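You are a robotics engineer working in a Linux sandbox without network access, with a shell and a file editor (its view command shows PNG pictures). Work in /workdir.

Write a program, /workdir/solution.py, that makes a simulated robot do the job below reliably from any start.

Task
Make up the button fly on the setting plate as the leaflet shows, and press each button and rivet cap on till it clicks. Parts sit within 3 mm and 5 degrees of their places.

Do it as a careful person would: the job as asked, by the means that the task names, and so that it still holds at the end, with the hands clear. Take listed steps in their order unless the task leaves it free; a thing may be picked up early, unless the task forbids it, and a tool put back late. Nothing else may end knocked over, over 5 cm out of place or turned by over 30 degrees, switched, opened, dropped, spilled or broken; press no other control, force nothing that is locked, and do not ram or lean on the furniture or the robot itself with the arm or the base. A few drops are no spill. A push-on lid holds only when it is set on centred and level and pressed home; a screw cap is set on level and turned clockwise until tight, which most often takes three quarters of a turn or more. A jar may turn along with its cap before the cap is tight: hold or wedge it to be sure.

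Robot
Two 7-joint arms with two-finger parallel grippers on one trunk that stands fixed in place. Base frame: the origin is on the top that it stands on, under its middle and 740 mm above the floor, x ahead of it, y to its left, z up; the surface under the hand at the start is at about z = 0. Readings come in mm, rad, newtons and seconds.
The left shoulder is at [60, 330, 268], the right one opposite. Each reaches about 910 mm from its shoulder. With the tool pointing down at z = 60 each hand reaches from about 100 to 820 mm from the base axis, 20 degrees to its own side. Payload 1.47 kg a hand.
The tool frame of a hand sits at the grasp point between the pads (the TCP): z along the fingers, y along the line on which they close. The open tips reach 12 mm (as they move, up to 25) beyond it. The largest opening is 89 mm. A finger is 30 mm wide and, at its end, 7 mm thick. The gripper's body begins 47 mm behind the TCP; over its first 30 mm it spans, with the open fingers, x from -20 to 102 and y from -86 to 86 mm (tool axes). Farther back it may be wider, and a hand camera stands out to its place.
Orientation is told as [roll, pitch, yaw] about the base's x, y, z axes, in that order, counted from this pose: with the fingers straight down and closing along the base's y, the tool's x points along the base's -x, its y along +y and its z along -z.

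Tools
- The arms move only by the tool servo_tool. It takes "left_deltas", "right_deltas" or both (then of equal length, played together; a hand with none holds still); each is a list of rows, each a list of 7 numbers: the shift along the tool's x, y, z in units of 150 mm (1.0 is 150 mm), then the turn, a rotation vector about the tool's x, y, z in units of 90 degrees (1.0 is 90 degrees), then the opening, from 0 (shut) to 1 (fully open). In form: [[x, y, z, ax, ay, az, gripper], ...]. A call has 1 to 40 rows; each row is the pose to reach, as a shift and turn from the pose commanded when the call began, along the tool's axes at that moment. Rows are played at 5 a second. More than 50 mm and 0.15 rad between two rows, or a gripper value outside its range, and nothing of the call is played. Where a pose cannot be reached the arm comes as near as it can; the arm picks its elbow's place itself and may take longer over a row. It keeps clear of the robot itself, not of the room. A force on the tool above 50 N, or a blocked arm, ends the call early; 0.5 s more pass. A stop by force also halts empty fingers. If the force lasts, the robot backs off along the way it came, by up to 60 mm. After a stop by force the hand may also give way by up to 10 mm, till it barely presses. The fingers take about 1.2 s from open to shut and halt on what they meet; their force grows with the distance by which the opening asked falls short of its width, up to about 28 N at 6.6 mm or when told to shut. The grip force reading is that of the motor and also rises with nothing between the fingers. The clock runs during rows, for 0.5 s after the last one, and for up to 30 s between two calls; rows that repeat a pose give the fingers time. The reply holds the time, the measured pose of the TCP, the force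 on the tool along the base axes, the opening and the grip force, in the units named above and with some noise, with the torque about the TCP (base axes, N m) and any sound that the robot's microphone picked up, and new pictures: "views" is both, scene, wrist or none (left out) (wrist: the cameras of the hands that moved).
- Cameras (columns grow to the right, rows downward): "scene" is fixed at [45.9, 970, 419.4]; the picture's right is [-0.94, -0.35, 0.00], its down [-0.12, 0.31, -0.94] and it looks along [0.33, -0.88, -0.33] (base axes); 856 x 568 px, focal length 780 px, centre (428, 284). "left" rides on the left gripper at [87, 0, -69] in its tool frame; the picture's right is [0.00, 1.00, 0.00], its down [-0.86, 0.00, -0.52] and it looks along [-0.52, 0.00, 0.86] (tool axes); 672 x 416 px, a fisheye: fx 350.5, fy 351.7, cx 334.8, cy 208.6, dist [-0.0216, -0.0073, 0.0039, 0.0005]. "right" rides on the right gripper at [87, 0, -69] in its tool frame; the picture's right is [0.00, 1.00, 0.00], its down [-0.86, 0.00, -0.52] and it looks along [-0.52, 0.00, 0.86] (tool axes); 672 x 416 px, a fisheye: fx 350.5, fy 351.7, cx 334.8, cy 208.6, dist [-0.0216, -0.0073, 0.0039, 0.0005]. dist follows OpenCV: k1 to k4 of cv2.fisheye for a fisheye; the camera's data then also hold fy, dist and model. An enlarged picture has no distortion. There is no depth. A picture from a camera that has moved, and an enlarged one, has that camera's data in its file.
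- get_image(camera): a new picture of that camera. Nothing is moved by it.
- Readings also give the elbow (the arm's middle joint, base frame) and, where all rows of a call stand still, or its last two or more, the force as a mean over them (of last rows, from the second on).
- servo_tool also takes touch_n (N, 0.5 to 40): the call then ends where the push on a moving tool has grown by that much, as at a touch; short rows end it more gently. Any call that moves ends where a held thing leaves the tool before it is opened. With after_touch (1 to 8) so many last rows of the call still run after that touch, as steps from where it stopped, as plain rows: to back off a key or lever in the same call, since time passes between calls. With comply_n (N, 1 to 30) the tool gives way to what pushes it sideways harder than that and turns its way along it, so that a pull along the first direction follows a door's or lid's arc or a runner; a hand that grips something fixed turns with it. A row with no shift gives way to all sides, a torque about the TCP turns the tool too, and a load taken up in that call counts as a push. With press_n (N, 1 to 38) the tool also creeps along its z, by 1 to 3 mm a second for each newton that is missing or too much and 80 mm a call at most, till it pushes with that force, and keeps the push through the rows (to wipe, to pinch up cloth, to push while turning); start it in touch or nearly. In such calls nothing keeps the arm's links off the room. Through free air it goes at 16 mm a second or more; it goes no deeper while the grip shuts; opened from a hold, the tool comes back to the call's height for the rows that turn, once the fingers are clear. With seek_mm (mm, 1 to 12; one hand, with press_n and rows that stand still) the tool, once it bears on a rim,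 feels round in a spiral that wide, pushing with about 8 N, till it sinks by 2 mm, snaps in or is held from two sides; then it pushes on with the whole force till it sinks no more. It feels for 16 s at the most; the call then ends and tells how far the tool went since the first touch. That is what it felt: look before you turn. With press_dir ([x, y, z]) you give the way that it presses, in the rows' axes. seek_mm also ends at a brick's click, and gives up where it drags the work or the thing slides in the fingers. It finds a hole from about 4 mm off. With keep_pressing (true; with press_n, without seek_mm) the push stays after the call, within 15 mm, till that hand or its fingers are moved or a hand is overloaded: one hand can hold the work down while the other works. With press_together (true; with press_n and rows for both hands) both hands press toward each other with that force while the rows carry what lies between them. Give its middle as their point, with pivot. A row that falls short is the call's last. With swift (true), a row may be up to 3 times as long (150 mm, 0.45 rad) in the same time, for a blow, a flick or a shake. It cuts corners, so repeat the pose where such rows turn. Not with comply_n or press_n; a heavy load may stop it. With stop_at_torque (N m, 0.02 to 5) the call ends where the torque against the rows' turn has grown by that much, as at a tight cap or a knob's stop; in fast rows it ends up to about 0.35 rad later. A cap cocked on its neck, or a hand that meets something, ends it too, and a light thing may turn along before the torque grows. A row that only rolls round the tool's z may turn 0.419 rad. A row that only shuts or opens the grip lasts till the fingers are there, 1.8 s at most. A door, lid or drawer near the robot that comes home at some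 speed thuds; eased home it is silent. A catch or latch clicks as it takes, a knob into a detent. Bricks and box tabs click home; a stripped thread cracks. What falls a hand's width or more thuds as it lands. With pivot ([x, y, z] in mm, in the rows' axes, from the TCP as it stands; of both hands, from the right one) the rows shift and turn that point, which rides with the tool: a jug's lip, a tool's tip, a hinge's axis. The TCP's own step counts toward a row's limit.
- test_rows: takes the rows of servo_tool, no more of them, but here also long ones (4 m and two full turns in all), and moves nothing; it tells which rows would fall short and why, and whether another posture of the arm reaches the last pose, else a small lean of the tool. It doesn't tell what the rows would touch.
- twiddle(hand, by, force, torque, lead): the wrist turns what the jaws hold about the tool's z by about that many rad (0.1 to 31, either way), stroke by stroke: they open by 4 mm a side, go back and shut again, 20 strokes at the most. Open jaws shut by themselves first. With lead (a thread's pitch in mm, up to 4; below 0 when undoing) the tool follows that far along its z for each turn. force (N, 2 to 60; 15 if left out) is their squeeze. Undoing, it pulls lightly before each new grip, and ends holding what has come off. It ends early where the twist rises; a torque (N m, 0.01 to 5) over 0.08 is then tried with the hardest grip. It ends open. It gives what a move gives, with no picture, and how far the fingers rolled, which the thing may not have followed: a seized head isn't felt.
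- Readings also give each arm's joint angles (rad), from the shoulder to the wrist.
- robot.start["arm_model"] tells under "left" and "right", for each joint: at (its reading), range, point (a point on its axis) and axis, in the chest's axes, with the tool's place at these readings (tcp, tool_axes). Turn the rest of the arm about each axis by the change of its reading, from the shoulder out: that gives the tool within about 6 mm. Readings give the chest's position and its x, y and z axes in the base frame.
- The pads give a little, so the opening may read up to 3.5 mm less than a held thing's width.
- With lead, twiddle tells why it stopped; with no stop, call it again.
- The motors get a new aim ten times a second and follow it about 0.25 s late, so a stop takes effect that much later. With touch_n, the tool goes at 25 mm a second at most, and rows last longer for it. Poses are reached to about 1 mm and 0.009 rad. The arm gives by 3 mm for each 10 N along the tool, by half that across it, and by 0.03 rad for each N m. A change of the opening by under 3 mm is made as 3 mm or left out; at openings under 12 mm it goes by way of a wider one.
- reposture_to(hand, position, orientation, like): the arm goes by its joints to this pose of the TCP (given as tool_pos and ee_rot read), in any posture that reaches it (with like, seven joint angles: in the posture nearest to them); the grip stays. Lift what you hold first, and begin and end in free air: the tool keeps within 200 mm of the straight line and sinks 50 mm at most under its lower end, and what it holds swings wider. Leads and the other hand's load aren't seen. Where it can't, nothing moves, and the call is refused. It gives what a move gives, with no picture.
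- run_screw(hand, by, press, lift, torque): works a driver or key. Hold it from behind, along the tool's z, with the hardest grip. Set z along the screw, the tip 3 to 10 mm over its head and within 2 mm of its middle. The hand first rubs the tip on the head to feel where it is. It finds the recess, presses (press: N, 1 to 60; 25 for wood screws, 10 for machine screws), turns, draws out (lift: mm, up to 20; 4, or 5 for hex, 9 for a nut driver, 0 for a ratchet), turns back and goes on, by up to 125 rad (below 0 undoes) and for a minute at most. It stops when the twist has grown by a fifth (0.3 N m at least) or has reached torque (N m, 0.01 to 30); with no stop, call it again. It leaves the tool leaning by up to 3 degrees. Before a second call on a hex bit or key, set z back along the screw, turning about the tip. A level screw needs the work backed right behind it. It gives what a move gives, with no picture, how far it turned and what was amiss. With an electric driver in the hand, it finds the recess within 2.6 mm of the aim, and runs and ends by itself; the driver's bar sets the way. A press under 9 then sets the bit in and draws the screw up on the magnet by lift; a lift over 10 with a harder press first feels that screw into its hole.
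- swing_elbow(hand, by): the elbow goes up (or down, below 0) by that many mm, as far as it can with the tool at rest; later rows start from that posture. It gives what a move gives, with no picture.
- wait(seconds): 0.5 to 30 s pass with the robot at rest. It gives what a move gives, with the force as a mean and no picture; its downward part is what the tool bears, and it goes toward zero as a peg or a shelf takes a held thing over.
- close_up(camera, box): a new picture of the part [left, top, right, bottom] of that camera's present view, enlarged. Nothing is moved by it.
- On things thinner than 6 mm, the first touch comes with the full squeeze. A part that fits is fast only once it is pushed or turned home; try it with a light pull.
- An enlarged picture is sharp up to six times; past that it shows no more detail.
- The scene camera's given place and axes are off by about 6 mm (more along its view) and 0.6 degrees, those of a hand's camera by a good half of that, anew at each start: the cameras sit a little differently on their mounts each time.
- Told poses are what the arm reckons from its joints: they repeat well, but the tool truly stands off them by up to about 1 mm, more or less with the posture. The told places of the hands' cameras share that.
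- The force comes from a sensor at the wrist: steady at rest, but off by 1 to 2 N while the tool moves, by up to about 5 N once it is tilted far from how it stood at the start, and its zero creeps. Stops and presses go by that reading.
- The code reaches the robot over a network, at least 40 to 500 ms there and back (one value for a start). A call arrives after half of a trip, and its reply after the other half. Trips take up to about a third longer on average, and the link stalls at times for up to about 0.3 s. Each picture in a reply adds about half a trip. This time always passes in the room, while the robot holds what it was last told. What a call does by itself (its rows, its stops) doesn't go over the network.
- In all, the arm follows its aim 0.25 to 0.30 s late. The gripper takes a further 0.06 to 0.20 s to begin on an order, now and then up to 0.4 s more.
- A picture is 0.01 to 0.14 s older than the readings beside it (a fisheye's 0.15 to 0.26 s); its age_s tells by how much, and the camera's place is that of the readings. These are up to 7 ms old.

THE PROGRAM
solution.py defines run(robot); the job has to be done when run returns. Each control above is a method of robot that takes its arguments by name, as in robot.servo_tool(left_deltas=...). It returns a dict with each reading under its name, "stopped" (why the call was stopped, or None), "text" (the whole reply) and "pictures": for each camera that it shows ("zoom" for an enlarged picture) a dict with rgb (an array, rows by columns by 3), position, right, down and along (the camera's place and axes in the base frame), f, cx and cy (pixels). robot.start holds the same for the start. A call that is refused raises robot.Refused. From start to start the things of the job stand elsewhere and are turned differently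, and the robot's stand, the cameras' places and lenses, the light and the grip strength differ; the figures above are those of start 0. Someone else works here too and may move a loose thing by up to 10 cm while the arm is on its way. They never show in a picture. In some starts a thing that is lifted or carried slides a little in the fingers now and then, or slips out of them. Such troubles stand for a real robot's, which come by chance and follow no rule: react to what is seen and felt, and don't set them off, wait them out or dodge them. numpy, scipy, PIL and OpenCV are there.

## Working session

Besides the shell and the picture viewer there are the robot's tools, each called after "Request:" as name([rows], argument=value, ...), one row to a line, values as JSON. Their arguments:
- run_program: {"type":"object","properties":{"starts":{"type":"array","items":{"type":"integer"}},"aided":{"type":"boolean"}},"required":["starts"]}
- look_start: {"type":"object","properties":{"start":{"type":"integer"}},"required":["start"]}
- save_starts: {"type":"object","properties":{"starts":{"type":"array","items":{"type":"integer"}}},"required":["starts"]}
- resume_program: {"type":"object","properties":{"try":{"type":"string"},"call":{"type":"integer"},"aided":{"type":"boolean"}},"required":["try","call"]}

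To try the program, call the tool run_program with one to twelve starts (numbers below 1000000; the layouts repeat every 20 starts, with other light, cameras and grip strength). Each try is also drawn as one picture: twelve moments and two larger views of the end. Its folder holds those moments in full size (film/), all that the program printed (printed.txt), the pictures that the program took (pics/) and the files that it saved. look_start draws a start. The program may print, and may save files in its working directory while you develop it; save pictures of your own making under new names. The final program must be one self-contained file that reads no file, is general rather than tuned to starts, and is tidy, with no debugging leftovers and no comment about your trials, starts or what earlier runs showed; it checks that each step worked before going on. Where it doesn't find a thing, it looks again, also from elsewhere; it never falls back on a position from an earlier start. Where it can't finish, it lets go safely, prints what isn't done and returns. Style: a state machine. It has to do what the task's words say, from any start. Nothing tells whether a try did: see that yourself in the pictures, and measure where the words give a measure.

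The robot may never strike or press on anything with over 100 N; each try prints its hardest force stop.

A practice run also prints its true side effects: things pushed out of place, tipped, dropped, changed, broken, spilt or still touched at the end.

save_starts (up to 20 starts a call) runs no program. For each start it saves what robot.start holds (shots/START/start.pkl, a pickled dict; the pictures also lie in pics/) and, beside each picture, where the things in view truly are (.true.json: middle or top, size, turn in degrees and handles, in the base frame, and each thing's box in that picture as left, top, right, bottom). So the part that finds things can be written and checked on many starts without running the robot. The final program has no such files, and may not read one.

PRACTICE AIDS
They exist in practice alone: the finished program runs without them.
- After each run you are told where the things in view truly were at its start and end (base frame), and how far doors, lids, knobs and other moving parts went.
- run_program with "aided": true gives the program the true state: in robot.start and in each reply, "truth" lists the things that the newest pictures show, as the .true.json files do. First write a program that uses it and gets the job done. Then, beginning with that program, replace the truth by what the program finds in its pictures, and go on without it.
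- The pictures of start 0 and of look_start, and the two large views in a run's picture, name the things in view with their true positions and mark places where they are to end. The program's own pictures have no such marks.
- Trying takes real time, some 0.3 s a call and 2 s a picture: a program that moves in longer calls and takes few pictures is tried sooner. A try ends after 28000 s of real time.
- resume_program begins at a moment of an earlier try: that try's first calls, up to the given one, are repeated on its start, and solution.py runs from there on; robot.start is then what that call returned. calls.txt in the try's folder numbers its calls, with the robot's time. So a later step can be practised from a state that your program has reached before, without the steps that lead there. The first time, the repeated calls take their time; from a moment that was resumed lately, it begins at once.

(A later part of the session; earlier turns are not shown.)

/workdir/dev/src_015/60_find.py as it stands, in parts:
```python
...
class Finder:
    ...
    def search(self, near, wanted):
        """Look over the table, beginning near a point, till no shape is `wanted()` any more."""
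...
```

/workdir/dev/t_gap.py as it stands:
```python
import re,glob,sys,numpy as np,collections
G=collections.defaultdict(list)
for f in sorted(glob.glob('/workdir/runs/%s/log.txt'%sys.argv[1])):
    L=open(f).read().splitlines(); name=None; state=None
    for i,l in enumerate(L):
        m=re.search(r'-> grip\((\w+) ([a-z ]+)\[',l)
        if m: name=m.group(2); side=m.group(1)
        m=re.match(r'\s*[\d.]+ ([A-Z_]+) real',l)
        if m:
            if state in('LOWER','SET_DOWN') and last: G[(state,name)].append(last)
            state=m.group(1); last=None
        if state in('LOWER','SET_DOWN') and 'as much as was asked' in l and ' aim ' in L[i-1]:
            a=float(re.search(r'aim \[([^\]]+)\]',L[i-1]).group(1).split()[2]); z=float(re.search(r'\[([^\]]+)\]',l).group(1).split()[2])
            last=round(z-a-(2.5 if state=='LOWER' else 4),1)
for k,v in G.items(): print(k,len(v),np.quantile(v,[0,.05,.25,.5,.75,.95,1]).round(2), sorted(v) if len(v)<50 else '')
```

```bash
cd /workdir/runs; for s in 71 74; do echo == $s; n=$(grep -n "passed its limit" 015_start$s/log.txt | head -1 | cut -d: -f1); sed -n "$((n-22)),$((n+16))p" 015_start$s/log.txt | cut -c1-200; done
```

```text
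== 71
  12.9 CALIBRATE real 32
  15.6         #7 repost right [307.5  42.2  77. ] rot [-0.091, 0.106, 2.353] F [0.1, 0.1, 0.1] w 0.0  q [ 1.    0.14  0.02  2.38 -0.24  0.58  2.  ] dq 0.02
  15.6           aim [308.01  42.45  42.68] [-0.087, 0.105, 2.356]
  21.4         #8 servo_ right [308.2  42.   47.2] rot [-0.089, 0.107, 2.355] F [-0.1, -0.2, 0.3] w 0.0 stopped in row 26 (right hand): the force on the tool changed by as much as was asked; the comma
  22.5         #9 servo_ right [307.8   43.2   76.78] rot [-0.084, 0.101, 2.356] F [0.0, -0.3, 0.1] w 0.0 
  22.5      _sight_fingertips [right] -> [0.01 0.14 0.99] (2.4s)
  24.3         #11 repost right [310.8  121.6  151.28] rot [-0.002, 0.157, 2.096] F [-0.1, -0.5, -0.2] w 0.0  q [ 1.07  0.3   0.05  1.88 -0.17  1.06  2.25] dq 0.05
  25.5         #12 wait right [311.1  121.1  151.18] rot [-0.002, 0.155, 2.096] F [-0.1, -0.5, -0.1] w 0.0 
  27.8         #14 repost right [328.4   -7.7  257.58] rot [0.0, 0.156, 2.882] F [0.1, -0.2, -0.1] w 0.0  q [ 0.94 -0.23  0.01  2.22 -0.16  1.1   1.28] dq 0.01
  28.9         #15 wait right [328.3   -6.8  257.48] rot [0.002, 0.156, 2.882] F [0.1, -0.1, -0.1] w 0.0 
  31.7         #17 repost right [309.3   88.9  150.68] rot [0.002, 0.159, -2.091] F [0.1, 0.1, -0.2] w 0.0  q [ 1.02  0.06  0.02  2.26  0.    0.67 -0.02] dq 0.02
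  32.8         #18 wait right [309.4   88.7  151.08] rot [0.002, 0.161, -2.093] F [0.0, 0.1, -0.1] w 0.0 
  35.2         #20 repost right [314.4  202.5  257.48] rot [-0.002, 0.155, -1.049] F [0.0, 0.0, -0.3] w 0.0  q [ 1.03  0.33  0.06  1.56  0.12  1.18 -1.05] dq 0.06
  36.4         #21 wait right [314.5  202.3  257.38] rot [-0.002, 0.155, -1.051] F [0.0, 0.3, -0.4] w 0.0 
  39.0         #23 repost right [338.6  103.6  151.38] rot [0.0, 0.155, -0.002] F [-0.1, 0.1, -0.4] w 0.0  q [ 0.95  0.3   0.    1.88  0.14  1.06 -2.27] dq 0.00
  40.2         #24 wait right [338.7  103.8  151.38] rot [-0.001, 0.155, -0.003] F [-0.1, 0.0, -0.3] w 0.0 
  40.2      BA [ 2.03 -2.12  0.72 -0.34 -0.07 -1.44  2.64 -0.49  1.6 ] rms 0.053 max 0.13 n 102
  40.2      find_plate [right [. [336.5  80.8 394.4] z[ 0.242  0.003 -0.97 ] [ 0.94 -0.03  0.13  1.65 -0.21  1.41  1.09] 0.0]] -> True (0.5s)
  40.2 CALIBRATE real 105
  43.2         #26 repost right [ 527.   -303.2   399.48] rot [-0.091, -0.042, -0.847] F [0.3, -0.1, -0.2] w 0.0  q [ 1.16  0.08 -1.12  1.5  -0.01  1.65 -2.25] dq 0.10
  45.6         #27 repost left [286.5  42.3  76.6] rot [-0.086, 0.105, -0.002] F [0.0, 0.0, 0.0] w 0.0  q [ 0.89 -0.06 -0.04  2.6   0.23  0.61 -2.48] dq 0.04
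  45.6           aim [286.73  42.23  42.68] [-0.087, 0.105, 0.0]
  51.0         #28 servo_ left [287.   42.5  47.6] rot [-0.086, 0.101, 0.0] F [0.4, 0.2, -0.2] w 3.5 stopped in row 25 (left hand): the force on the tool passed its limit at 50 N (the readings are fro
  51.0   SETBACK calibrate stopped in row 25 (left hand): the force on the tool passed its limit at 50 N (the readings are from after the stop); the commanded pose is now the measured one
  51.0 RECOVER real 129
  52.1         #29 wait right [ 527.4  -302.7   398.98] rot [-0.092, -0.042, -0.845] F [-0.1, -0.2, -0.3] w 0.0 
  53.3         #30 wait left [286.9  42.4  47.2] rot [-0.087, 0.103, 0.0] F [0.2, 0.4, 0.9] w 0.0 
  55.0         #31 servo_ left [287.2  42.9  76.3] rot [-0.087, 0.103, 0.0] F [0.0, -0.2, -0.3] w 0.0 
  55.0 SURVEY real 146
  55.9         #32 servo_ right [ 527.4  -302.5   398.78] rot [-0.093, -0.042, -0.843] F [-0.1, -0.3, -0.2] w 0.0 
  56.8         #33 servo_ left [287.3  42.7  76.2] rot [-0.087, 0.103, 0.0] F [0.0, -0.1, 0.0] w 0.0 
  59.7         #34 repost left [500.7 485.6 398.8] rot [0.097, -0.026, 1.03] F [0.2, 0.0, -0.4] w 0.0  q [ 0.82  0.08 -1.17  1.5  -0.02  1.65 -2.46] dq 0.05
  64.4         #35 repost right [334.3   79.2  394.18] rot [0.003, 0.244, 3.142] F [0.0, -0.2, -0.2] w 0.0  q [ 1.1  -0.04 -0.02  1.65 -0.22  1.42  1.11] dq 0.02
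  65.5         #36 wait right [334.6   79.1  394.18] rot [0.001, 0.244, 3.142] F [0.0, -0.2, -0.2] w 0.0 
  65.5      find_plate [right [. [334.6  79.1 393.7] z[ 0.242 -0.003 -0.97 ] [ 1.1  -0.04 -0.02  1.65 -0.22  1.42  1.1 ] 0.0]] -> True (0.5s)
  65.5 CALIBRATE real 169
  68.6         #38 repost right [ 526.9  -303.4   398.58] rot [0.08, 0.065, 2.068] F [0.0, -0.1, -0.3] w 0.0  q [ 1.19  0.09 -1.15  1.5  -0.02  1.65  1.12] dq 0.07
  70.8         #39 repost left [286.8  41.2  75.8] rot [-0.082, 0.105, 0.0] F [0.3, -0.3, 0.1] w 0.0  q [ 0.9  -0.05 -0.04  2.6   0.23  0.61 -2.47] dq 0.05
  70.8           aim [286.73  42.23  42.68] [-0.087, 0.105, 0.0]
== 74
 182.7         #125 servo_ left [ 167.28 -171.95   75.88] rot [0.0, -0.002, 1.747] F [0.6, -0.4, 0.1] w 14.8 
 182.7      identify [[ 168.78 -180.63   15.  ] [v25 v54] steel [0. 0. 1.]] -> tack[ 168.56 -179.7    15.  ]/0 s=0.83 e=28 (2.4s)
 182.7      refit [tack[ 168.78 -180.63   15.  ]/0 v54] -> True (2.4s)
 182.7      _best_grip [[tack[ 168.56 -179.7    15.  ]/0]] -> grip(left tack[ 168.56 -179.7    15.  ]/0 direct=True w=3 cost=0.4 lean=0 inhand=[ 9.    0.   28.45] z[ 0. -0. -1.]) (0.3s)
 182.7 PICK real 507
 182.7           aim [ 166.99 -170.84   37.45] [0.0, 0.0, 1.746]
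 187.6         #127 servo_ left [ 167.08 -170.55   37.88] rot [0.0, -0.002, 1.747] F [0.2, -0.7, 0.2] w 14.8 
 189.0         #128 servo_ left [ 167.28 -170.35   36.88] rot [0.0, -0.002, 1.747] F [0.3, -0.3, -0.1] w 2.9 
 190.8         #129 servo_ left [ 166.48 -170.85   77.78] rot [0.0, -0.002, 1.747] F [0.3, -0.6, -0.2] w 2.9 
 190.8 CARRY real 519
 193.2         #130 repost left [313.08 113.85  78.28] rot [0.0, -0.002, 1.747] F [0.6, -0.3, 0.1] w 2.9  q [ 0.7  -0.17  0.    2.72 -0.    0.59 -0.68] dq 0.01
 193.2 ALIGN real 523
 195.4         #131 servo_ left [312.18 114.45  68.98] rot [0.0, -0.002, 1.747] F [0.6, -0.2, 0.0] w 2.9 
 195.4      recess_in [v55 seat] -> [314.47 105.65  19.  ] z[-0. -0.  1.] (1.0s)
 195.4 LOWER real 529
 195.4           aim [312.82 114.94  58.38] [-0.0, -0.0, 1.747]
 197.9         #133 servo_ left [313.08 114.75  57.98] rot [0.0, -0.002, 1.747] F [0.4, -0.7, 0.3] w 2.9 
 197.9           aim [312.82 114.94  54.38] [-0.0, -0.0, 1.747]
 198.9         #134 servo_ left [313.08 115.55  54.88] rot [0.0, -0.002, 1.749] F [0.5, -0.7, 0.3] w 2.9 
 198.9           aim [312.82 114.94  50.38] [-0.0, -0.0, 1.747]
 199.9         #135 servo_ left [312.98 114.55  50.68] rot [0.0, -0.002, 1.747] F [0.5, -0.6, 0.6] w 2.9 
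 199.9           aim [312.82 114.94  44.38] [-0.0, -0.0, 1.747]
 203.2         #136 servo_ left [312.68 114.85  46.38] rot [0.0, 0.006, 1.747] F [-0.1, 0.3, 1.3] w 2.9 stopped in row 14 (left hand): the force on the tool passed its limit at 50 N (the readings are 
 203.2   SETBACK lower stopped in row 14 (left hand): the force on the tool passed its limit at 50 N (the readings are from after the stop); the commanded pose is now the measured one
 203.2 RECOVER real 547
 204.3         #137 wait right [ 526.6  -302.9   398.68] rot [-0.089, -0.05, -0.916] F [0.1, 0.1, -0.1] w 0.0 
 205.4         #138 wait left [312.68 114.85  46.38] rot [-0.002, 0.007, 1.747] F [0.1, 0.0, 0.0] w 2.9 
 207.0         #139 servo_ left [312.68 115.05  78.18] rot [-0.002, 0.007, 1.747] F [0.4, -0.5, -0.3] w 2.9 
 207.0 SET_DOWN real 560
 209.3         #140 repost left [404.68 159.15  77.38] rot [-0.002, 0.031, 2.094] F [0.5, -0.2, -0.3] w 2.9  q [ 0.56 -0.02 -0.1   2.57  0.03  0.57 -0.61] dq 0.11
 209.3           aim [405.17 159.04  32.75] [-0.0, 0.035, 2.094]
 213.4         #141 servo_ left [404.38 158.55  36.18] rot [-0.002, 0.031, 2.094] F [0.7, -0.6, 0.2] w 2.9 stopped in row 17 (left hand): the force on the tool changed by as much as was asked; the com
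 215.3         #142 servo_ left [405.48 158.75  36.08] rot [-0.002, 0.031, 2.094] F [0.6, -0.2, -0.3] w 14.8 
 217.2         #143 servo_ left [405.28 159.35  76.28] rot [-0.002, 0.033, 2.094] F [0.5, -0.4, -0.3] w 14.8 
 217.2 RETRY real 582
 217.2 INSPECT real 582
 218.6         #144 repost left [316.08 149.55 142.88] rot [-0.004, -0.016, 1.573] F [0.7, -0.6, 0.1] w 14.8  q [ 0.65 -0.41 -0.02  2.7  -0.03  0.86 -0.92] dq 0.02
 219.6         #145 wait left [316.08 149.55 142.78] rot [0.0, -0.017, 1.574] F [0.8, -0.7, -0.2] w 14.8 
 219.6      recess_in [v56 seat] -> [314.19 181.53  19.  ] z[0. 0. 1.] (2.3s)
```

```bash
cd /workdir/runs/015_start42; n=$(grep -n "met something" log.txt | head -1 | cut -d: -f1); m=$(grep -n "met something" log.txt | tail -1 | cut -d: -f1); sed -n "$((n-75)),$((m+60))p" log.txt | grep -E "identify |_best_grip|SETBACK|SET_DOWN| aim |stopped" | sed -E 's/_best_grip .* -> //; s/the force on the tool changed.*//' | cut -c1-190 | head -130
```

```text
 616.7           aim [315.41 116.75  74.4 ] [0.0, -0.0, -0.437]
 618.4           aim [315.41 116.75  70.4 ] [0.0, -0.0, -0.437]
 619.5           aim [315.41 116.75  66.4 ] [0.0, -0.0, -0.437]
 620.5           aim [315.41 116.75  51.9 ] [0.0, -0.0, -0.437]
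 624.5         #359 servo_ right [316.   117.1   55.48] rot [-0.004, 0.0, -0.429] F [1.0, 0.5, 0.9] w 18.7 stopped in row 17 (right hand): 
 624.5           aim [315.26 115.81  51.88] [-0.009, 0.0, -0.429]
 626.4           aim [314.17 113.9   46.25] [-0.016, 0.001, -0.429]
 628.9           aim [313.49 112.72  42.65] [-0.021, 0.002, -0.429]
 630.8           aim [316.   117.1   53.78] [-0.004, 0.0, -0.429]
 635.3      grip(right button[138.77 -52.48   5.3 ]/180 direct=False w=9.5 cost=56.2 lean=20 inhand=[-4.21  0.   22.41] z[ 0.342 -0.     0.94 ]) (2.6s)
 641.0      identify [[138.77 -52.48   5.3 ] [v21 v96] brass [ 0.  0. -1.]] -> button[138.45 -56.11   5.3 ]/180 s=0.92 e=61 (1.4s)
 641.0      grip(right button[138.45 -56.11   5.3 ]/180 direct=False w=9.5 cost=55.7 lean=20 inhand=[-4.21  0.   22.41] z[0.342 0.    0.94 ]) (2.1s)
 648.5      identify [[138.45 -56.11   5.3 ] [v96 v97] brass [ 0.  0. -1.]] -> button[137.93 -55.87   5.3 ]/180 s=0.95 e=63 (1.3s)
 648.5      grip(right button[137.93 -55.87   5.3 ]/180 direct=False w=9.5 cost=55.1 lean=20 inhand=[-4.21  0.   22.41] z[0.342 0.    0.94 ]) (2.3s)
 648.5           aim [149.49 -54.76  30.22] [0.0, -0.349, -3.045]
 659.9 SET_DOWN real 1692
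 664.6           aim [404.31 -97.38  28.68] [0.0, 1.169, 1.833]
 668.6         #377 servo_ right [404.5  -97.3   32.98] rot [0.011, 1.166, 1.842] F [1.2, 0.5, 0.4] w 9.2 stopped in row 17 (right hand): 
 671.8      grip(right button[ 410.69 -120.7    14.3 ]/0 direct=True w=19 cost=1.2 lean=0 inhand=[ 0.    0.   29.39] z[ 0.  0. -1.]) (0.2s)
 676.3      identify [[ 410.69 -120.7    14.3 ] [v98] brass [0. 0. 1.]] -> button[ 407.79 -117.41   18.48]/90 s=0.90 e=68 (0.6s)
 676.3      identify [[ 407.79 -117.41   18.48] [v98] brass] -> button[ 407.65 -117.52   18.78]/94 s=0.85 e=28 (0.5s)
 676.3      grip(right button[ 407.79 -117.41   18.48]/90 direct=False w=19.0 cost=20.0 lean=10 inhand=[-15.37  -0.    23.87] z[ 0.985 -0.    -0.174]) (0.5s)
 681.4      identify [[ 407.79 -117.41   18.48] [v98 v99] brass [ 0.1  -0.99  0.  ]] -> button[ 407.96 -117.26   18.48]/90 s=0.93 e=80 (1.8s)
 681.4      grip(right button[ 407.96 -117.26   18.48]/90 direct=False w=19.0 cost=19.5 lean=10 inhand=[-17.37   0.    23.87] z[ 0.985  0.    -0.174]) (0.5s)
 681.4           aim [ 409.59 -133.11   38.98] [0.0, -0.174, 1.673]
 686.7         #387 servo_ right [ 409.9  -134.     42.78] rot [-0.002, -0.178, 1.672] F [1.0, 0.3, 0.4] w 26.4 stopped in row 13 (right hand): 
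 686.7   SETBACK pick the fingers met something beside the button
 693.7      identify [[ 408.86 -117.     14.  ] [v101] brass] -> button[ 407.98 -116.98   19.09]/98 s=0.73 e=21 (0.4s)
 693.7      grip(right button[ 407.98 -116.98   19.09]/98 direct=False w=19.0 cost=26.2 lean=18 inhand=[-12.37   0.    24.57] z[ 0.985  0.    -0.174]) (0.5s)
 700.6      identify [[ 407.98 -116.98   19.09] [v101 v102] brass [ 0.1  -0.98 -0.15]] -> button[ 407.96 -117.38   18.58]/92 s=0.90 e=42 (1.0s)
 700.6      grip(right button[ 407.96 -117.38   18.58]/92 direct=False w=19.0 cost=27.0 lean=47 inhand=[ 0.99 -0.   28.4 ] z[ 0.707 -0.    -0.707]) (0.6s)
 706.0      identify [[ 407.96 -117.38   18.58] [v102 v103] brass [ 0.1  -0.99 -0.03]] -> button[ 408.5  -114.38   19.29]/103 s=0.77 e=22 (1.0s)
 706.0      grip(right button[ 408.5  -114.38   19.29]/103 direct=False w=19.0 cost=27.0 lean=18 inhand=[-12.47   0.    23.83] z[ 0.996  0.    -0.087]) (0.6s)
 711.8      identify [[ 408.5  -114.38   19.29] [v102 v104] brass [-0.06 -0.97 -0.23]] -> button[ 408.26 -117.28   18.85]/95 s=0.74 e=24 (0.9s)
 711.8      grip(right button[ 408.26 -117.28   18.85]/95 direct=False w=19.0 cost=26.3 lean=20 inhand=[-12.21   0.    25.29] z[ 0.966 -0.    -0.259]) (0.5s)
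 711.8           aim [ 409.49 -132.19   38.81] [0.0, -0.355, 1.653]
 716.8         #405 servo_ right [ 409.6  -134.7    44.48] rot [0.0, -0.354, 1.653] F [1.1, 0.3, 0.3] w 26.4 stopped in row 14 (right hand): 
 716.8   SETBACK pick the fingers met something beside the button
 723.9      identify [[ 408.57 -116.43   14.  ] [v106] brass] -> button[ 408.21 -116.9    18.88]/95 s=0.76 e=25 (0.4s)
 723.9      grip(right button[ 408.21 -116.9    18.88]/95 direct=False w=19.0 cost=31.0 lean=16 inhand=[-12.37   0.    24.57] z[ 0.985 -0.    -0.174]) (0.5s)
 729.4      identify [[ 408.21 -116.9    18.88] [v106 v107] brass [ 0.09 -0.99 -0.09]] -> button[ 408.06 -116.87   18.6 ]/91 s=0.88 e=47 (0.9s)
 729.4      grip(right button[ 408.06 -116.87   18.6 ]/91 direct=False w=19.0 cost=29.9 lean=11 inhand=[-15.37   0.    23.87] z[ 0.985 -0.    -0.174]) (0.6s)
 733.7      identify [[ 408.06 -116.87   18.6 ] [v106 v108] brass [ 0.1  -1.   -0.02]] -> button[ 407.94 -117.05   18.58]/91 s=0.92 e=78 (0.9s)
 733.7      grip(right button[ 407.94 -117.05   18.58]/91 direct=False w=19.0 cost=29.6 lean=11 inhand=[-15.37   0.    23.87] z[ 0.985  0.    -0.174]) (0.5s)
 733.7           aim [ 409.27 -131.33   39.16] [0.0, -0.192, 1.664]
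 738.6         #419 servo_ right [ 409.6  -131.9    43.18] rot [0.002, -0.19, 1.663] F [1.1, 0.6, 0.0] w 26.4 stopped in row 14 (right hand): 
 738.6   SETBACK pick the fingers met something beside the button
 745.5      identify [[ 409.52 -117.61   14.  ] [v110] brass] -> button[ 408.2  -116.77   19.09]/99 s=0.71 e=20 (0.4s)
 745.5      grip(right button[ 408.2  -116.77   19.09]/99 direct=False w=19.0 cost=36.4 lean=19 inhand=[-12.37   0.    24.57] z[ 0.985  0.    -0.174]) (0.5s)
 751.1      identify [[ 408.2  -116.77   19.09] [v110 v111] brass [ 0.12 -0.98 -0.15]] -> button[ 407.82 -116.93   18.96]/96 s=0.79 e=26 (1.1s)
 751.1      grip(right button[ 407.82 -116.93   18.96]/96 direct=False w=19.0 cost=35.3 lean=17 inhand=[-12.37  -0.    24.57] z[ 0.985 -0.    -0.174]) (0.5s)
 756.2      identify [[ 407.82 -116.93   18.96] [v110 v112] brass [ 0.12 -0.99 -0.11]] -> button[ 407.92 -117.31   18.63]/92 s=0.92 e=70 (0.9s)
 756.2      grip(right button[ 407.92 -117.31   18.63]/92 direct=False w=19.0 cost=32.7 lean=47 inhand=[ 0.99  0.   28.4 ] z[ 0.707  0.    -0.707]) (0.5s)
 761.8      identify [[ 407.92 -117.31   18.63] [v110 v113] brass [ 0.1  -0.99 -0.03]] -> button[ 407.38 -110.58   19.02]/98 s=0.47 e=-10 (0.9s)
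 761.8      identify [[ 407.38 -110.58   19.02] [v113] brass] -> button[404.07 -93.71  15.43]/172 s=0.42 e=-16 (0.4s)
 761.8   SETBACK approach the button is no longer where it was
 769.3      identify [[ 408.62 -116.9    14.  ] [v115] brass] -> button[ 407.97 -116.99   19.08]/98 s=0.73 e=21 (0.4s)
 769.3      grip(right button[ 407.97 -116.99   19.08]/98 direct=False w=19.0 cost=36.2 lean=18 inhand=[-12.37   0.    24.57] z[ 0.985 -0.    -0.174]) (0.5s)
 776.2      identify [[ 407.97 -116.99   19.08] [v115 v116] brass [ 0.1  -0.98 -0.15]] -> button[ 408.22 -117.22   18.57]/92 s=0.88 e=38 (0.8s)
 776.2      grip(right button[ 408.22 -117.22   18.57]/92 direct=False w=19.0 cost=33.1 lean=47 inhand=[ 0.99  0.   28.4 ] z[ 0.707  0.    -0.707]) (0.5s)
 781.3      identify [[ 408.22 -117.22   18.57] [v116 v117] brass [ 0.1  -0.99 -0.03]] -> button[ 407.63 -108.53   18.79]/139 s=0.74 e=1 (1.0s)
 781.3      identify [[ 407.63 -108.53   18.79] [v117] brass] -> button[405.92 -93.65  16.18]/166 s=0.47 e=-12 (0.5s)
 781.3      grip(right button[ 407.63 -108.53   18.79]/139 direct=False w=19.0 cost=44.6 lean=4 inhand=[-13.01   0.    16.38] z[ 0.707 -0.     0.707]) (0.8s)
 788.8      identify [[ 407.63 -108.53   18.79] [v117 v118] brass [-0.15  0.64 -0.75]] -> button[ 407.94 -117.5    18.47]/90 s=0.93 e=61 (0.9s)
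 788.8      identify [[ 407.94 -117.5    18.47] [v118] brass] -> button[ 407.95 -117.52   18.45]/90 s=0.93 e=61 (0.5s)
 788.8      grip(right button[ 407.94 -117.5    18.47]/90 direct=False w=19.0 cost=31.6 lean=7 inhand=[-17.47   0.    23.13] z[ 0.996 -0.    -0.087]) (0.5s)
 796.2      identify [[ 407.94 -117.5    18.47] [v118 v119] brass [ 0.1  -0.99 -0.  ]] -> button[ 407.91 -117.26   18.44]/90 s=0.94 e=80 (0.9s)
 796.2      grip(right button[ 407.91 -117.26   18.44]/90 direct=False w=19.0 cost=24.8 lean=50 inhand=[-3.54  0.   28.9 ] z[-0.643 -0.    -0.766]) (0.5s)
 804.5           aim [ 409.39 -131.75   39.73] [0.0, 0.873, -1.469]
 808.4         #458 servo_ right [ 410.6  -137.1    44.18] rot [0.004, 0.873, -1.468] F [0.8, 0.0, 0.6] w 26.4 stopped in row 17 (right hand): 
 808.4   SETBACK pick the fingers met something beside the button
 815.8      identify [[ 408.35 -119.67   14.  ] [v121] brass] -> button[ 408.6  -116.88   18.47]/89 s=0.88 e=44 (0.4s)
 815.8      grip(right button[ 408.6  -116.88   18.47]/89 direct=False w=19.0 cost=30.1 lean=49 inhand=[-1.54 -0.   28.9 ] z[-0.643  0.    -0.766]) (0.5s)
 821.3      identify [[ 408.6  -116.88   18.47] [v121 v122] brass [ 0.1  -1.    0.01]] -> button[ 407.67 -117.35   18.47]/89 s=0.86 e=49 (0.7s)
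 821.3      grip(right button[ 407.67 -117.35   18.47]/89 direct=False w=19.0 cost=30.9 lean=49 inhand=[-3.54  0.   28.9 ] z[-0.643 -0.    -0.766]) (0.5s)
 827.6      identify [[ 407.67 -117.35   18.47] [v122 v123] brass [ 0.1  -0.99  0.01]] -> button[ 408.08 -117.06   18.49]/90 s=0.87 e=59 (1.0s)
 827.6      grip(right button[ 408.08 -117.06   18.49]/90 direct=False w=19.0 cost=29.6 lean=50 inhand=[-3.54 -0.   28.9 ] z[-0.643 -0.    -0.766]) (0.5s)
 827.6           aim [ 409.56 -131.44   39.85] [0.0, 0.867, -1.469]
 833.2         #472 servo_ right [ 410.6  -136.6    44.38] rot [-0.003, 0.869, -1.473] F [0.8, 0.8, -0.2] w 26.4 stopped in row 17 (right hand): 
 833.2   SETBACK pick the fingers met something beside the button
 840.4      identify [[ 408.22 -119.06   14.  ] [v125] brass] -> button[ 408.28 -117.05   18.43]/88 s=0.81 e=29 (0.4s)
 840.4      grip(right button[ 408.28 -117.05   18.43]/88 direct=False w=19.0 cost=32.0 lean=6 inhand=[-17.47   0.    23.13] z[ 0.996 -0.    -0.087]) (0.5s)
 846.6      identify [[ 408.28 -117.05   18.43] [v125 v126] brass [ 0.1  -0.99  0.03]] -> button[ 408.02 -117.5    18.4 ]/89 s=0.86 e=43 (1.0s)
 846.6      grip(right button[ 408.02 -117.5    18.4 ]/89 direct=False w=19.0 cost=31.0 lean=6 inhand=[-17.47   0.    23.13] z[ 0.996 -0.    -0.087]) (0.5s)
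 851.9      identify [[ 408.02 -117.5    18.4 ] [v125 v127] brass [ 0.11 -0.99  0.02]] -> button[ 408.01 -117.38   18.45]/90 s=0.91 e=78 (0.9s)
 851.9      grip(right button[ 408.01 -117.38   18.45]/90 direct=False w=19.0 cost=30.3 lean=7 inhand=[-15.47   0.    23.13] z[ 0.996 -0.    -0.087]) (0.5s)
 851.9           aim [ 411.08 -129.15   40.13] [0.088, -0.082, 1.662]
 856.9         #486 servo_ right [ 411.4  -129.4    43.88] rot [0.085, -0.079, 1.661] F [0.5, 0.6, 0.5] w 26.4 stopped in row 14 (right hand): 
 856.9   SETBACK pick the fingers met something beside the button
 863.8      identify [[ 408.69 -116.9    14.  ] [v129] brass] -> button[ 408.09 -116.97   19.09]/98 s=0.72 e=20 (0.4s)
 863.8      grip(right button[ 408.09 -116.97   19.09]/98 direct=False w=19.0 cost=39.2 lean=18 inhand=[-12.37   0.    24.57] z[ 0.985  0.    -0.174]) (0.6s)
 870.8      identify [[ 408.09 -116.97   19.09] [v129 v130] brass [ 0.1  -0.98 -0.15]] -> button[ 408.03 -117.1    18.57]/92 s=0.89 e=37 (0.8s)
 870.8      grip(right button[ 408.03 -117.1    18.57]/92 direct=False w=19.0 cost=37.5 lean=12 inhand=[-15.47   0.    23.83] z[ 0.996  0.    -0.087]) (0.5s)
 877.2      identify [[ 408.03 -117.1    18.57] [v130 v131] brass [ 0.1  -0.99 -0.03]] -> button[ 408.21 -117.11   18.5 ]/90 s=0.92 e=88 (0.9s)
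 877.2      grip(right button[ 408.21 -117.11   18.5 ]/90 direct=False w=19.0 cost=33.3 lean=7 inhand=[-15.47  -0.    23.13] z[ 0.996  0.    -0.087]) (0.5s)
 877.2           aim [ 407.58 -129.34   40.12] [-0.088, -0.086, 1.682]
 882.5         #500 servo_ right [ 407.7  -129.6    41.08] rot [-0.088, -0.089, 1.681] F [1.0, 0.7, 0.3] w 26.4 stopped in row 14 (right hand): 
 885.7 SET_DOWN real 2110
 889.7           aim [ 401.51 -105.09   30.46] [0.0, 1.169, 2.094]
 893.1         #505 servo_ right [ 401.5  -105.     36.68] rot [-0.007, 1.17, 2.086] F [0.8, 0.9, 0.3] w 18.7 stopped in row 14 (right hand): 
 896.3      grip(right button[ 410.6  -120.72   14.3 ]/0 direct=True w=19 cost=5.1 lean=0 inhand=[ 0.    0.   29.39] z[ 0.  0. -1.]) (0.2s)
 900.5      identify [[ 410.6  -120.72   14.3 ] [v132] brass [0. 0. 1.]] -> button[ 410.73 -120.7    14.3 ]/0 s=0.89 e=52 (0.6s)
 900.5      grip(right button[ 410.73 -120.7    14.3 ]/0 direct=True w=19 cost=4.8 lean=0 inhand=[ 0.    0.   29.39] z[-0.  0. -1.]) (0.2s)
 900.5           aim [ 410.73 -120.7    38.39] [0.0, 0.0, 0.873]
 904.6         #512 servo_ right [ 410.4  -121.     41.78] rot [0.002, 0.002, 0.869] F [0.5, 0.6, 0.4] w 26.8 stopped in row 12 (right hand): 
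 904.6   SETBACK pick the fingers met something beside the button
 911.4      identify [[ 421.46 -127.75   14.  ] [v134] copper] -> rivet cap[ 422.78 -128.63   12.5 ]/0 s=0.72 e=46 (0.6s)
 911.4      identify [[451.03 -44.82  14.  ] [v135] steel] -> tack[457.43 -46.48  12.43]/116 s=0.44 e=-3 (0.6s)
 911.4      identify [[ 219.58 -179.06    5.  ] [v136] steel] -> tack[ 221.74 -173.51    6.  ]/3 s=0.41 e=1 (0.9s)
 911.4      identify [[391.87 -56.13  15.  ] [v137] steel] -> tack[388.97 -49.82  12.39]/121 s=0.43 e=-2 (0.4s)
 911.4      identify [[404.71 -27.18  18.  ] [v137] steel] -> tack[396.08 -21.21  15.  ]/0 s=0.44 e=2 (0.4s)
 911.4      identify [[428.87 -27.76  21.  ] [v135] steel] -> tack[430.06 -21.24  15.  ]/0 s=0.44 e=1 (0.5s)
 911.4      identify [[484.76 -84.42   5.  ] [v138] steel] -> tack[492.54 -84.68   6.79]/82 s=0.35 e=-2 (0.6s)
 919.9      identify [[ 411.6 -126.5   14. ] [v140] brass] -> button[ 412.1  -120.89   14.3 ]/0 s=0.82 e=25 (0.4s)
 919.9      grip(right button[ 412.1  -120.89   14.3 ]/0 direct=True w=19 cost=8.8 lean=0 inhand=[ 0.    0.   29.39] z[-0. -0. -1.]) (0.2s)
 923.9      identify [[ 412.1  -120.89   14.3 ] [v140 v141] brass [-0.  0.  1.]] -> button[ 411.6 -120.9   14.3]/0 s=0.73 e=31 (1.0s)
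 923.9      grip(right button[ 411.6 -120.9   14.3]/0 direct=True w=19 cost=8.4 lean=0 inhand=[ 0.    0.   29.39] z[-0.  0. -1.]) (0.2s)
 923.9           aim [ 411.6  -120.9    38.39] [0.0, 0.0, 2.182]
 934.9           aim [315.04  78.81  74.4 ] [-0.0, -0.0, 2.531]
 936.6           aim [315.04  78.81  70.4 ] [-0.0, -0.0, 2.531]
 937.7           aim [315.04  78.81  66.4 ] [-0.0, -0.0, 2.531]
 938.8           aim [315.04  78.81  51.9 ] [-0.0, -0.0, 2.531]
 942.7         #540 servo_ right [315.1   79.1   55.68] rot [0.002, 0.0, 2.532] F [0.8, 0.7, 0.7] w 18.7 stopped in row 17 (right hand): 
 942.7           aim [314.26  77.75  52.08] [0.007, 0.0, 2.532]
 944.6           aim [313.35  76.29  47.86] [0.013, 0.001, 2.532]
 946.7           aim [312.76  75.34  44.43] [0.017, 0.001, 2.532]
 948.6           aim [312.09  74.26  41.35] [0.021, 0.001, 2.532]
 950.5           aim [311.61  73.5   39.01] [0.024, 0.001, 2.532]
```

```bash
cd /workdir/dev; cat > t_zb.py <<'E'
import re,glob,numpy as np,os
B={'right':[], 'left':[]}
for f in sorted(glob.glob('/workdir/runs/01[2345]*/log.txt')):
    L=open(f).read().splitlines(); state=None; o={}
    for i,l in enumerate(L):
        m=re.match(r'\s*[\d.]+ ([A-Z_]+) real',l)
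        if m: state=m.group(1)
        if state=='CALIBRATE' and 'as much as was asked' in l:
            a=float(re.search(r'aim \[([^\]]+)\]',L[i-1]).group(1).split()[2]); z=float(re.search(r'\[([^\]]+)\]',l).group(1).split()[2])
            s='left' if ' left ' in l else 'right'; o.setdefault(s,round(a+5-z,2))
    for s in o: B[s].append(o[s])
for s in B: print(s,len(B[s]),np.mean(B[s]).round(2),np.std(B[s]).round(2),sorted(B[s]))
E
python t_zb.py; python t_gap.py '015*'; grep "_new_spots" ../runs/015_start42/log.txt | tail -12 | cut -c1-200; for s in 37 71; do grep -B12 -A22 "SETBACK pick stopped" ../runs/015_start$s/log.txt | sed -E 's/_best_grip .* -> //' | cut -c1-180; echo; done
```

```text
right 41 0.43 0.33 [-0.18, -0.16, -0.08, 0.08, 0.12, 0.14, 0.14, 0.14, 0.14, 0.22, 0.22, 0.22, 0.24, 0.24, 0.24, 0.24, 0.32, 0.32, 0.32, 0.34, 0.42, 0.42, 0.44, 0.48, 0.48, 0.49, 0.52, 0.52, 0.58, 0.62, 0.62, 0.62, 0.62, 0.64, 0.68, 0.78, 0.88, 0.88, 0.98, 1.08, 1.48]
left 41 0.43 0.3 [-0.26, -0.18, 0.02, 0.12, 0.12, 0.12, 0.14, 0.14, 0.18, 0.18, 0.19, 0.24, 0.24, 0.24, 0.32, 0.32, 0.34, 0.34, 0.42, 0.42, 0.42, 0.44, 0.48, 0.52, 0.52, 0.52, 0.52, 0.54, 0.58, 0.58, 0.58, 0.58, 0.64, 0.72, 0.74, 0.78, 0.82, 0.88, 0.88, 1.02, 1.08]
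('LOWER', 'tack') 69 [-0.4  -0.3  -0.2   0.1   1.3   2.76  3.5 ] 
('LOWER', 'rivet post') 30 [-2.6  -0.83 -0.3  -0.1   1.4   3.54  4.  ] [-2.6, -1.1, -0.5, -0.5, -0.3, -0.3, -0.3, -0.3, -0.3, -0.2, -0.2, -0.2, -0.1, -0.1, -0.1, -0.1, 0.1, 0.1, 0.1, 0.1, 0.2, 1.1, 1.5, 1.5, 1.5, 1.7, 1.8, 3.1, 3.9, 4.0]
('LOWER', 'button') 60 [0.4 0.8 1.  1.1 1.2 1.4 1.6] 
('LOWER', 'rivet cap') 24 [0.5  0.62 0.9  1.05 1.2  1.3  1.4 ] [0.5, 0.6, 0.7, 0.8, 0.8, 0.9, 0.9, 1.0, 1.0, 1.0, 1.0, 1.0, 1.1, 1.1, 1.1, 1.1, 1.2, 1.2, 1.2, 1.2, 1.2, 1.3, 1.3, 1.4]
('SET_DOWN', 'tack') 7 [-0.6  -0.45  0.    0.2   0.2   0.9   1.2 ] [-0.6, -0.1, 0.1, 0.2, 0.2, 0.2, 1.2]
('SET_DOWN', 'rivet cap') 4 [-0.4  -0.36 -0.18  0.05  0.32  0.62  0.7 ] [-0.4, -0.1, 0.2, 0.7]
('LOWER', 'denim') 13 [0.6  1.44 2.1  4.   5.1  5.74 6.1 ] [0.6, 2.0, 2.1, 2.1, 3.8, 4.0, 4.0, 4.8, 5.1, 5.1, 5.2, 5.5, 6.1]
('SET_DOWN', 'button') 6 [-0.4  -0.23  0.3   0.35  0.4   1.75  2.2 ] [-0.4, 0.3, 0.3, 0.4, 0.4, 2.2]
('SET_DOWN', 'denim') 1 [-0.1 -0.1 -0.1 -0.1 -0.1 -0.1 -0.1] [-0.1]
('SET_DOWN', 'rivet post') 1 [1.6 1.6 1.6 1.6 1.6 1.6 1.6] [1.6]
 106.7      _new_spots [v36 .] -> [[227.4  161.03  26.  ] [201.89 127.93  26.  ] [157.75 237.96   9.  ]] (0.7s)
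 113.1      _new_spots [v40 .] -> [[ 360.51 -172.1    14.  ] [ 434.34 -183.22    5.  ] [ 225.85 -190.46    5.  ] [ 193.31 -190.48    5.  ] [54.88 -9.53  5.  ] [ 178.05 -181.33    5.  ] [249.76  46.41 
 693.7      _new_spots [v100 .] -> [[ 408.86 -117.     14.  ] [ 424.66 -130.81   14.  ] [689.82 -56.11   5.  ] [318.72  74.38  30.  ] [233.78  81.12  26.  ] [422.67 -27.52  25.  ] [341.97  56.5   26. 
 723.9      _new_spots [v105 .] -> [[ 408.57 -116.43   14.  ] [ 425.34 -129.25   14.  ] [ 460.47 -171.48    5.  ] [505.31  53.08  36.  ] [462.38  69.51   5.  ] [462.36 116.28   5.  ] [506.28 -93.82  3
 745.5      _new_spots [v109 .] -> [[ 409.52 -117.61   14.  ] [ 424.33 -129.45   14.  ] [319.58  74.34  30.  ] [ 181.4  -179.83    5.  ] [ 219.   -179.81    5.  ] [ 397.85 -182.76    5.  ] [507.54  53
 769.3      _new_spots [v114 .] -> [[ 408.62 -116.9    14.  ] [ 424.42 -129.73   14.  ] [691.6  -53.98   5.  ] [318.48  74.47  30.  ] [233.54  81.21  26.  ] [423.38 -27.6   23.  ] [504.95  50.83  36. 
 815.8      _new_spots [v120 .] -> [[ 408.35 -119.67   14.  ] [ 423.15 -129.52   14.  ] [494.64  53.17  17.  ] [401.47 -26.03  26.  ] [503.27  53.62  32.  ] [463.75   6.68   5.  ] [410.   -52.52  26. 
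 840.4      _new_spots [v124 .] -> [[ 408.22 -119.06   14.  ] [ 423.03 -128.93   14.  ] [ 692.68 -118.55    5.  ] [ 459.57 -167.4    14.  ] [507.72 -96.29   5.  ] [494.41  54.13  18.  ] [503.8   50.67
 863.8      _new_spots [v128 .] -> [[ 408.69 -116.9    14.  ] [ 425.48 -129.72   14.  ] [688.63 -54.99   5.  ] [233.61  81.23  26.  ] [318.55  73.55  30.  ] [423.46 -27.59  23.  ] [341.8   57.56  26. 
 911.4      _new_spots [v133 .] -> [[ 421.46 -127.75   14.  ] [451.03 -44.82  14.  ] [ 219.58 -179.06    5.  ] [391.87 -56.13  15.  ] [404.71 -27.18  18.  ] [428.87 -27.76  21.  ] [484.76 -84.42   5. 
 919.9      _new_spots [v139 .] -> [[ 411.6 -126.5   14. ] [ 223.48 -178.45    5.  ] [ 381.16 -178.38    5.  ] [ 286.97 -178.      6.  ] [ 189.91 -180.51    5.  ] [ 442.3  -386.91    5.  ] [ 176.68 -1
 968.8      _new_spots [v144 .] -> [[ 421.73 -130.06   14.  ] [ 387.2  -181.41   14.  ] [513.66 -88.33   5.  ] [ 182.84 -180.52   14.  ] [ 225.3  -179.51   14.  ] [ 325.99 -180.45   14.  ] [495.03  54
 549.6      grip(right rivet post[381.44  68.33  16.  ]/0 direct=True w=3 cost=0.2 lean=0 inhand=[ 9.    0.   28.45] z[ 0.  0. -1.]) (0.2s)
 549.6 APPROACH real 1274
 553.7         #307 repost right [390.    69.1   75.58] rot [0.0, 0.002, 0.005] F [0.8, -0.4, -0.2] w 14.0  q [ 0.89  0.37 -0.01  2.04  0.01  0.74 -2.27] dq 0.01
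 554.9         #308 servo_ right [390.1   69.    75.58] rot [0.0, 0.002, 0.005] F [0.7, -0.4, -0.2] w 14.0 
 554.9      identify [[381.44  68.33  16.  ] [v24 v95] copper [-0.  0.  1.]] -> rivet post[381.53  68.92  16.  ]/0 s=0.82 e=29 (1.3s)
 554.9      refit [rivet post[381.44  68.33  16.  ]/0 v95] -> True (1.3s)
 554.9      grip(right rivet post[381.53  68.92  16.  ]/0 direct=True w=3 cost=0.2 lean=0 inhand=[ 9.    0.   28.45] z[ 0.  0. -1.]) (0.2s)
 554.9 PICK real 1282
 554.9           aim [390.53  68.97  37.45] [0.0, 0.0, 0.005]
 560.5         #310 servo_ right [390.5   69.    37.18] rot [0.0, 0.002, 0.005] F [0.7, -0.1, -0.2] w 14.0 
 562.2         #311 servo_ right [390.5   69.    37.18] rot [0.0, 0.002, 0.005] F [0.7, -0.2, -0.3] w 2.7 
 564.1         #312 servo_ right [390.5   69.4   79.48] rot [0.0, 0.0, 0.005] F [0.6, -0.4, 0.0] w 0.0 stopped in row 6 (right hand): the held thing left the tool; the commanded po
 564.1   SETBACK pick stopped in row 6 (right hand): the held thing left the tool; the commanded pose is now the measured one
 564.1 RECOVER real 1295
 565.4         #313 wait right [390.5   69.4   79.48] rot [0.0, 0.002, 0.005] F [0.5, -0.5, 0.2] w 0.0 
 566.7         #314 wait left [501.39 486.28 397.98] rot [-0.072, -0.071, -3.123] F [-0.3, -0.3, 1.3] w 14.8 
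 566.7 INSPECT real 1298
 568.2         #315 repost right [270.1  152.1  149.78] rot [0.0, -0.016, 0.525] F [0.7, 0.0, 0.6] w 0.0  q [ 1.11  0.26  0.06  1.95 -0.03  0.92 -2.48] dq 0.06
 569.5         #316 wait right [270.6  151.8  149.68] rot [0.0, -0.016, 0.525] F [0.8, 0.0, -0.1] w 0.0 
 569.5      recess_in [v96 seat] -> [315.19 229.87  19.  ] z[0. 0. 1.] (1.4s)
 569.5      is_seated [v96 seat] -> True (1.6s)
 569.5      recess_in [v97 seat] -> [315.24 191.87  18.99] z[0. 0. 1.] (1.4s)
 569.5      is_seated [v97 seat] -> True (1.5s)
 569.5      recess_in [v98 seat] -> [315.37 153.88  19.  ] z[0. 0. 1.] (1.3s)
 569.5      is_seated [v98 seat] -> True (1.5s)
 569.5      recess_in [v99 seat] -> [315.48 115.84  19.  ] z[-0.  0.  1.] (1.3s)
 569.5      is_seated [v99 seat] -> True (1.5s)
 569.5      recess_in [v100 seat] -> [315.6   77.82  19.  ] z[-0.  0.  1.] (1.0s)
 569.5      is_seated [v100 seat] -> True (1.2s)
 569.5      recess_in [v101 seat] -> [270.22 229.79  19.  ] z[0. 0. 1.] (1.4s)
 569.5      is_seated [v101 seat] -> True (1.6s)
 569.5      recess_in [v102 seat] -> [228.26 229.71  19.  ] z[-0. -0.  1.] (1.1s)
 569.5      is_seated [v102 seat] -> False (1.2s)
 585.2         #324 repost right [233.1  228.4  126.68] rot [0.0, -0.052, 0.002] F [0.5, -0.8, -0.1] w 0.0  q [ 1.27  0.47  0.02  1.71 -0.07  0.94 -1.81] dq 0.02
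 586.5         #325 wait right [233.1  228.4  126.68] rot [0.0, -0.052, 0.002] F [0.5, -0.7, -0.1] w 0.0 

 178.2      grip(left tack[ 333.02 -134.35   15.  ]/0 direct=True w=3 cost=0.6 lean=0 inhand=[ 9.    0.   28.45] z[-0.  0. -1.]) (0.8s)
 178.2 APPROACH real 489
 181.6         #117 repost left [ 343.04 -130.93   74.98] rot [0.0, 0.007, 0.258] F [0.3, 0.0, 0.3] w 0.0  q [ 1.08  0.43 -0.07  1.93  0.05  0.78 -1.9 ] dq 0.07
 183.9         #118 servo_ left [ 342.04 -131.93   75.48] rot [0.002, 0.001, 0.256] F [0.2, 0.0, 0.1] w 14.0 
 183.9      identify [[ 333.02 -134.35   15.  ] [v23 v54] steel [-0.  0.  1.]] -> tack[ 333.31 -135.14   15.  ]/0 s=0.75 e=24 (0.5s)
 183.9      refit [tack[ 333.02 -134.35   15.  ]/0 v54] -> True (0.5s)
 183.9      grip(left tack[ 333.31 -135.14   15.  ]/0 direct=True w=3 cost=0.4 lean=0 inhand=[ 9.    0.   28.45] z[ 0. -0. -1.]) (0.2s)
 183.9 PICK real 498
 183.9           aim [ 342.18 -133.6    37.45] [0.0, 0.0, 0.172]
 188.3         #120 servo_ left [ 342.14 -133.53   37.48] rot [0.001, 0.002, 0.171] F [0.1, 0.1, 0.2] w 14.0 
 189.8         #121 servo_ left [ 342.14 -133.53   37.48] rot [0.001, 0.002, 0.171] F [0.1, 0.2, 0.2] w 2.8 
 191.5         #122 servo_ left [ 342.14 -133.83   76.48] rot [0.0, 0.002, 0.171] F [0.2, 0.1, -0.3] w 0.0 stopped in row 6 (left hand): the held thing left the tool; the commanded
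 191.5   SETBACK pick stopped in row 6 (left hand): the held thing left the tool; the commanded pose is now the measured one
 191.5 RECOVER real 509
 192.6         #123 wait right [ 526.9  -302.9   398.68] rot [0.08, 0.065, 2.07] F [-0.1, -0.2, -0.2] w 0.0 
 193.8         #124 wait left [ 342.14 -133.83   76.38] rot [0.001, 0.002, 0.171] F [0.1, 0.2, -0.4] w 0.0 
 193.8 INSPECT real 513
 196.4         #125 repost left [358.74 177.17 150.68] rot [0.0, -0.019, 1.307] F [0.2, -0.1, -0.2] w 0.0  q [ 0.49 -0.35 -0.01  2.63 -0.03  0.87 -1.33] dq 0.01
 197.6         #126 wait left [358.54 177.07 150.18] rot [0.0, -0.019, 1.307] F [0.2, 0.2, 0.2] w 0.0 
 197.6      recess_in [v55 seat] -> [365.15 180.2   19.  ] z[-0.  0.  1.] (1.0s)
 197.6      is_seated [v55 seat] -> False (1.1s)
 202.4         #128 repost left [361.04 175.07 129.18] rot [0.002, -0.051, 2.878] F [0.2, 0.0, -0.1] w 0.0  q [ 0.45 -0.26  0.02  2.61  0.02  0.84  0.19] dq 0.02
 203.6         #129 wait left [361.04 174.97 129.18] rot [0.002, -0.051, 2.878] F [0.3, 0.0, -0.1] w 0.0 
 203.6      recess_in [v56 seat] -> [364.78 180.27  19.  ] z[-0.  0.  1.] (1.1s)
 203.6      is_seated [v56 seat] -> False (1.3s)
 203.6 SEARCH real 531
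 207.9         #131 repost left [ 332.14 -156.83  235.48] rot [0.002, 0.07, 1.572] F [-0.1, 0.4, -0.2] w 0.0  q [ 0.99  0.24  0.06  1.73  0.02  1.11 -0.53] dq 0.06
 209.0         #132 wait left [ 332.04 -156.83  235.28] rot [0.002, 0.068, 1.573] F [0.1, 0.2, 0.0] w 0.0 
 209.0      _new_spots [v57 .] -> [[ 333.7  -137.35   14.  ] [441.41 -78.47  14.  ] [ 379.03 -233.09    5.  ] [458.59 -93.15  29.  ] [ 441.32 -108.07   14.  ] [ 458.53 -113.74   29
 209.0      identify [[ 333.7  -137.35   14.  ] [v58] steel] -> tack[ 332.86 -134.96   15.  ]/0 s=0.85 e=26 (0.4s)
 209.0      _scan [left .] -> [v57 []] (6.3s)
 209.0 CHOOSE real 544
 209.0      grip(left tack[257.07 -89.44  15.  ]/0 direct=True w=3 cost=0.8 lean=0 inhand=[ 9.    0.   28.45] z[-0.  0. -1.]) (0.8s)
 209.0 APPROACH real 545
 213.4         #135 repost left [262.74 -82.23  75.68] rot [0.0, 0.001, 0.958] F [0.2, 0.3, -0.1] w 0.0  q [ 1.04  0.21  0.08  2.27 -0.02  0.66 -1.05] dq 0.08
```

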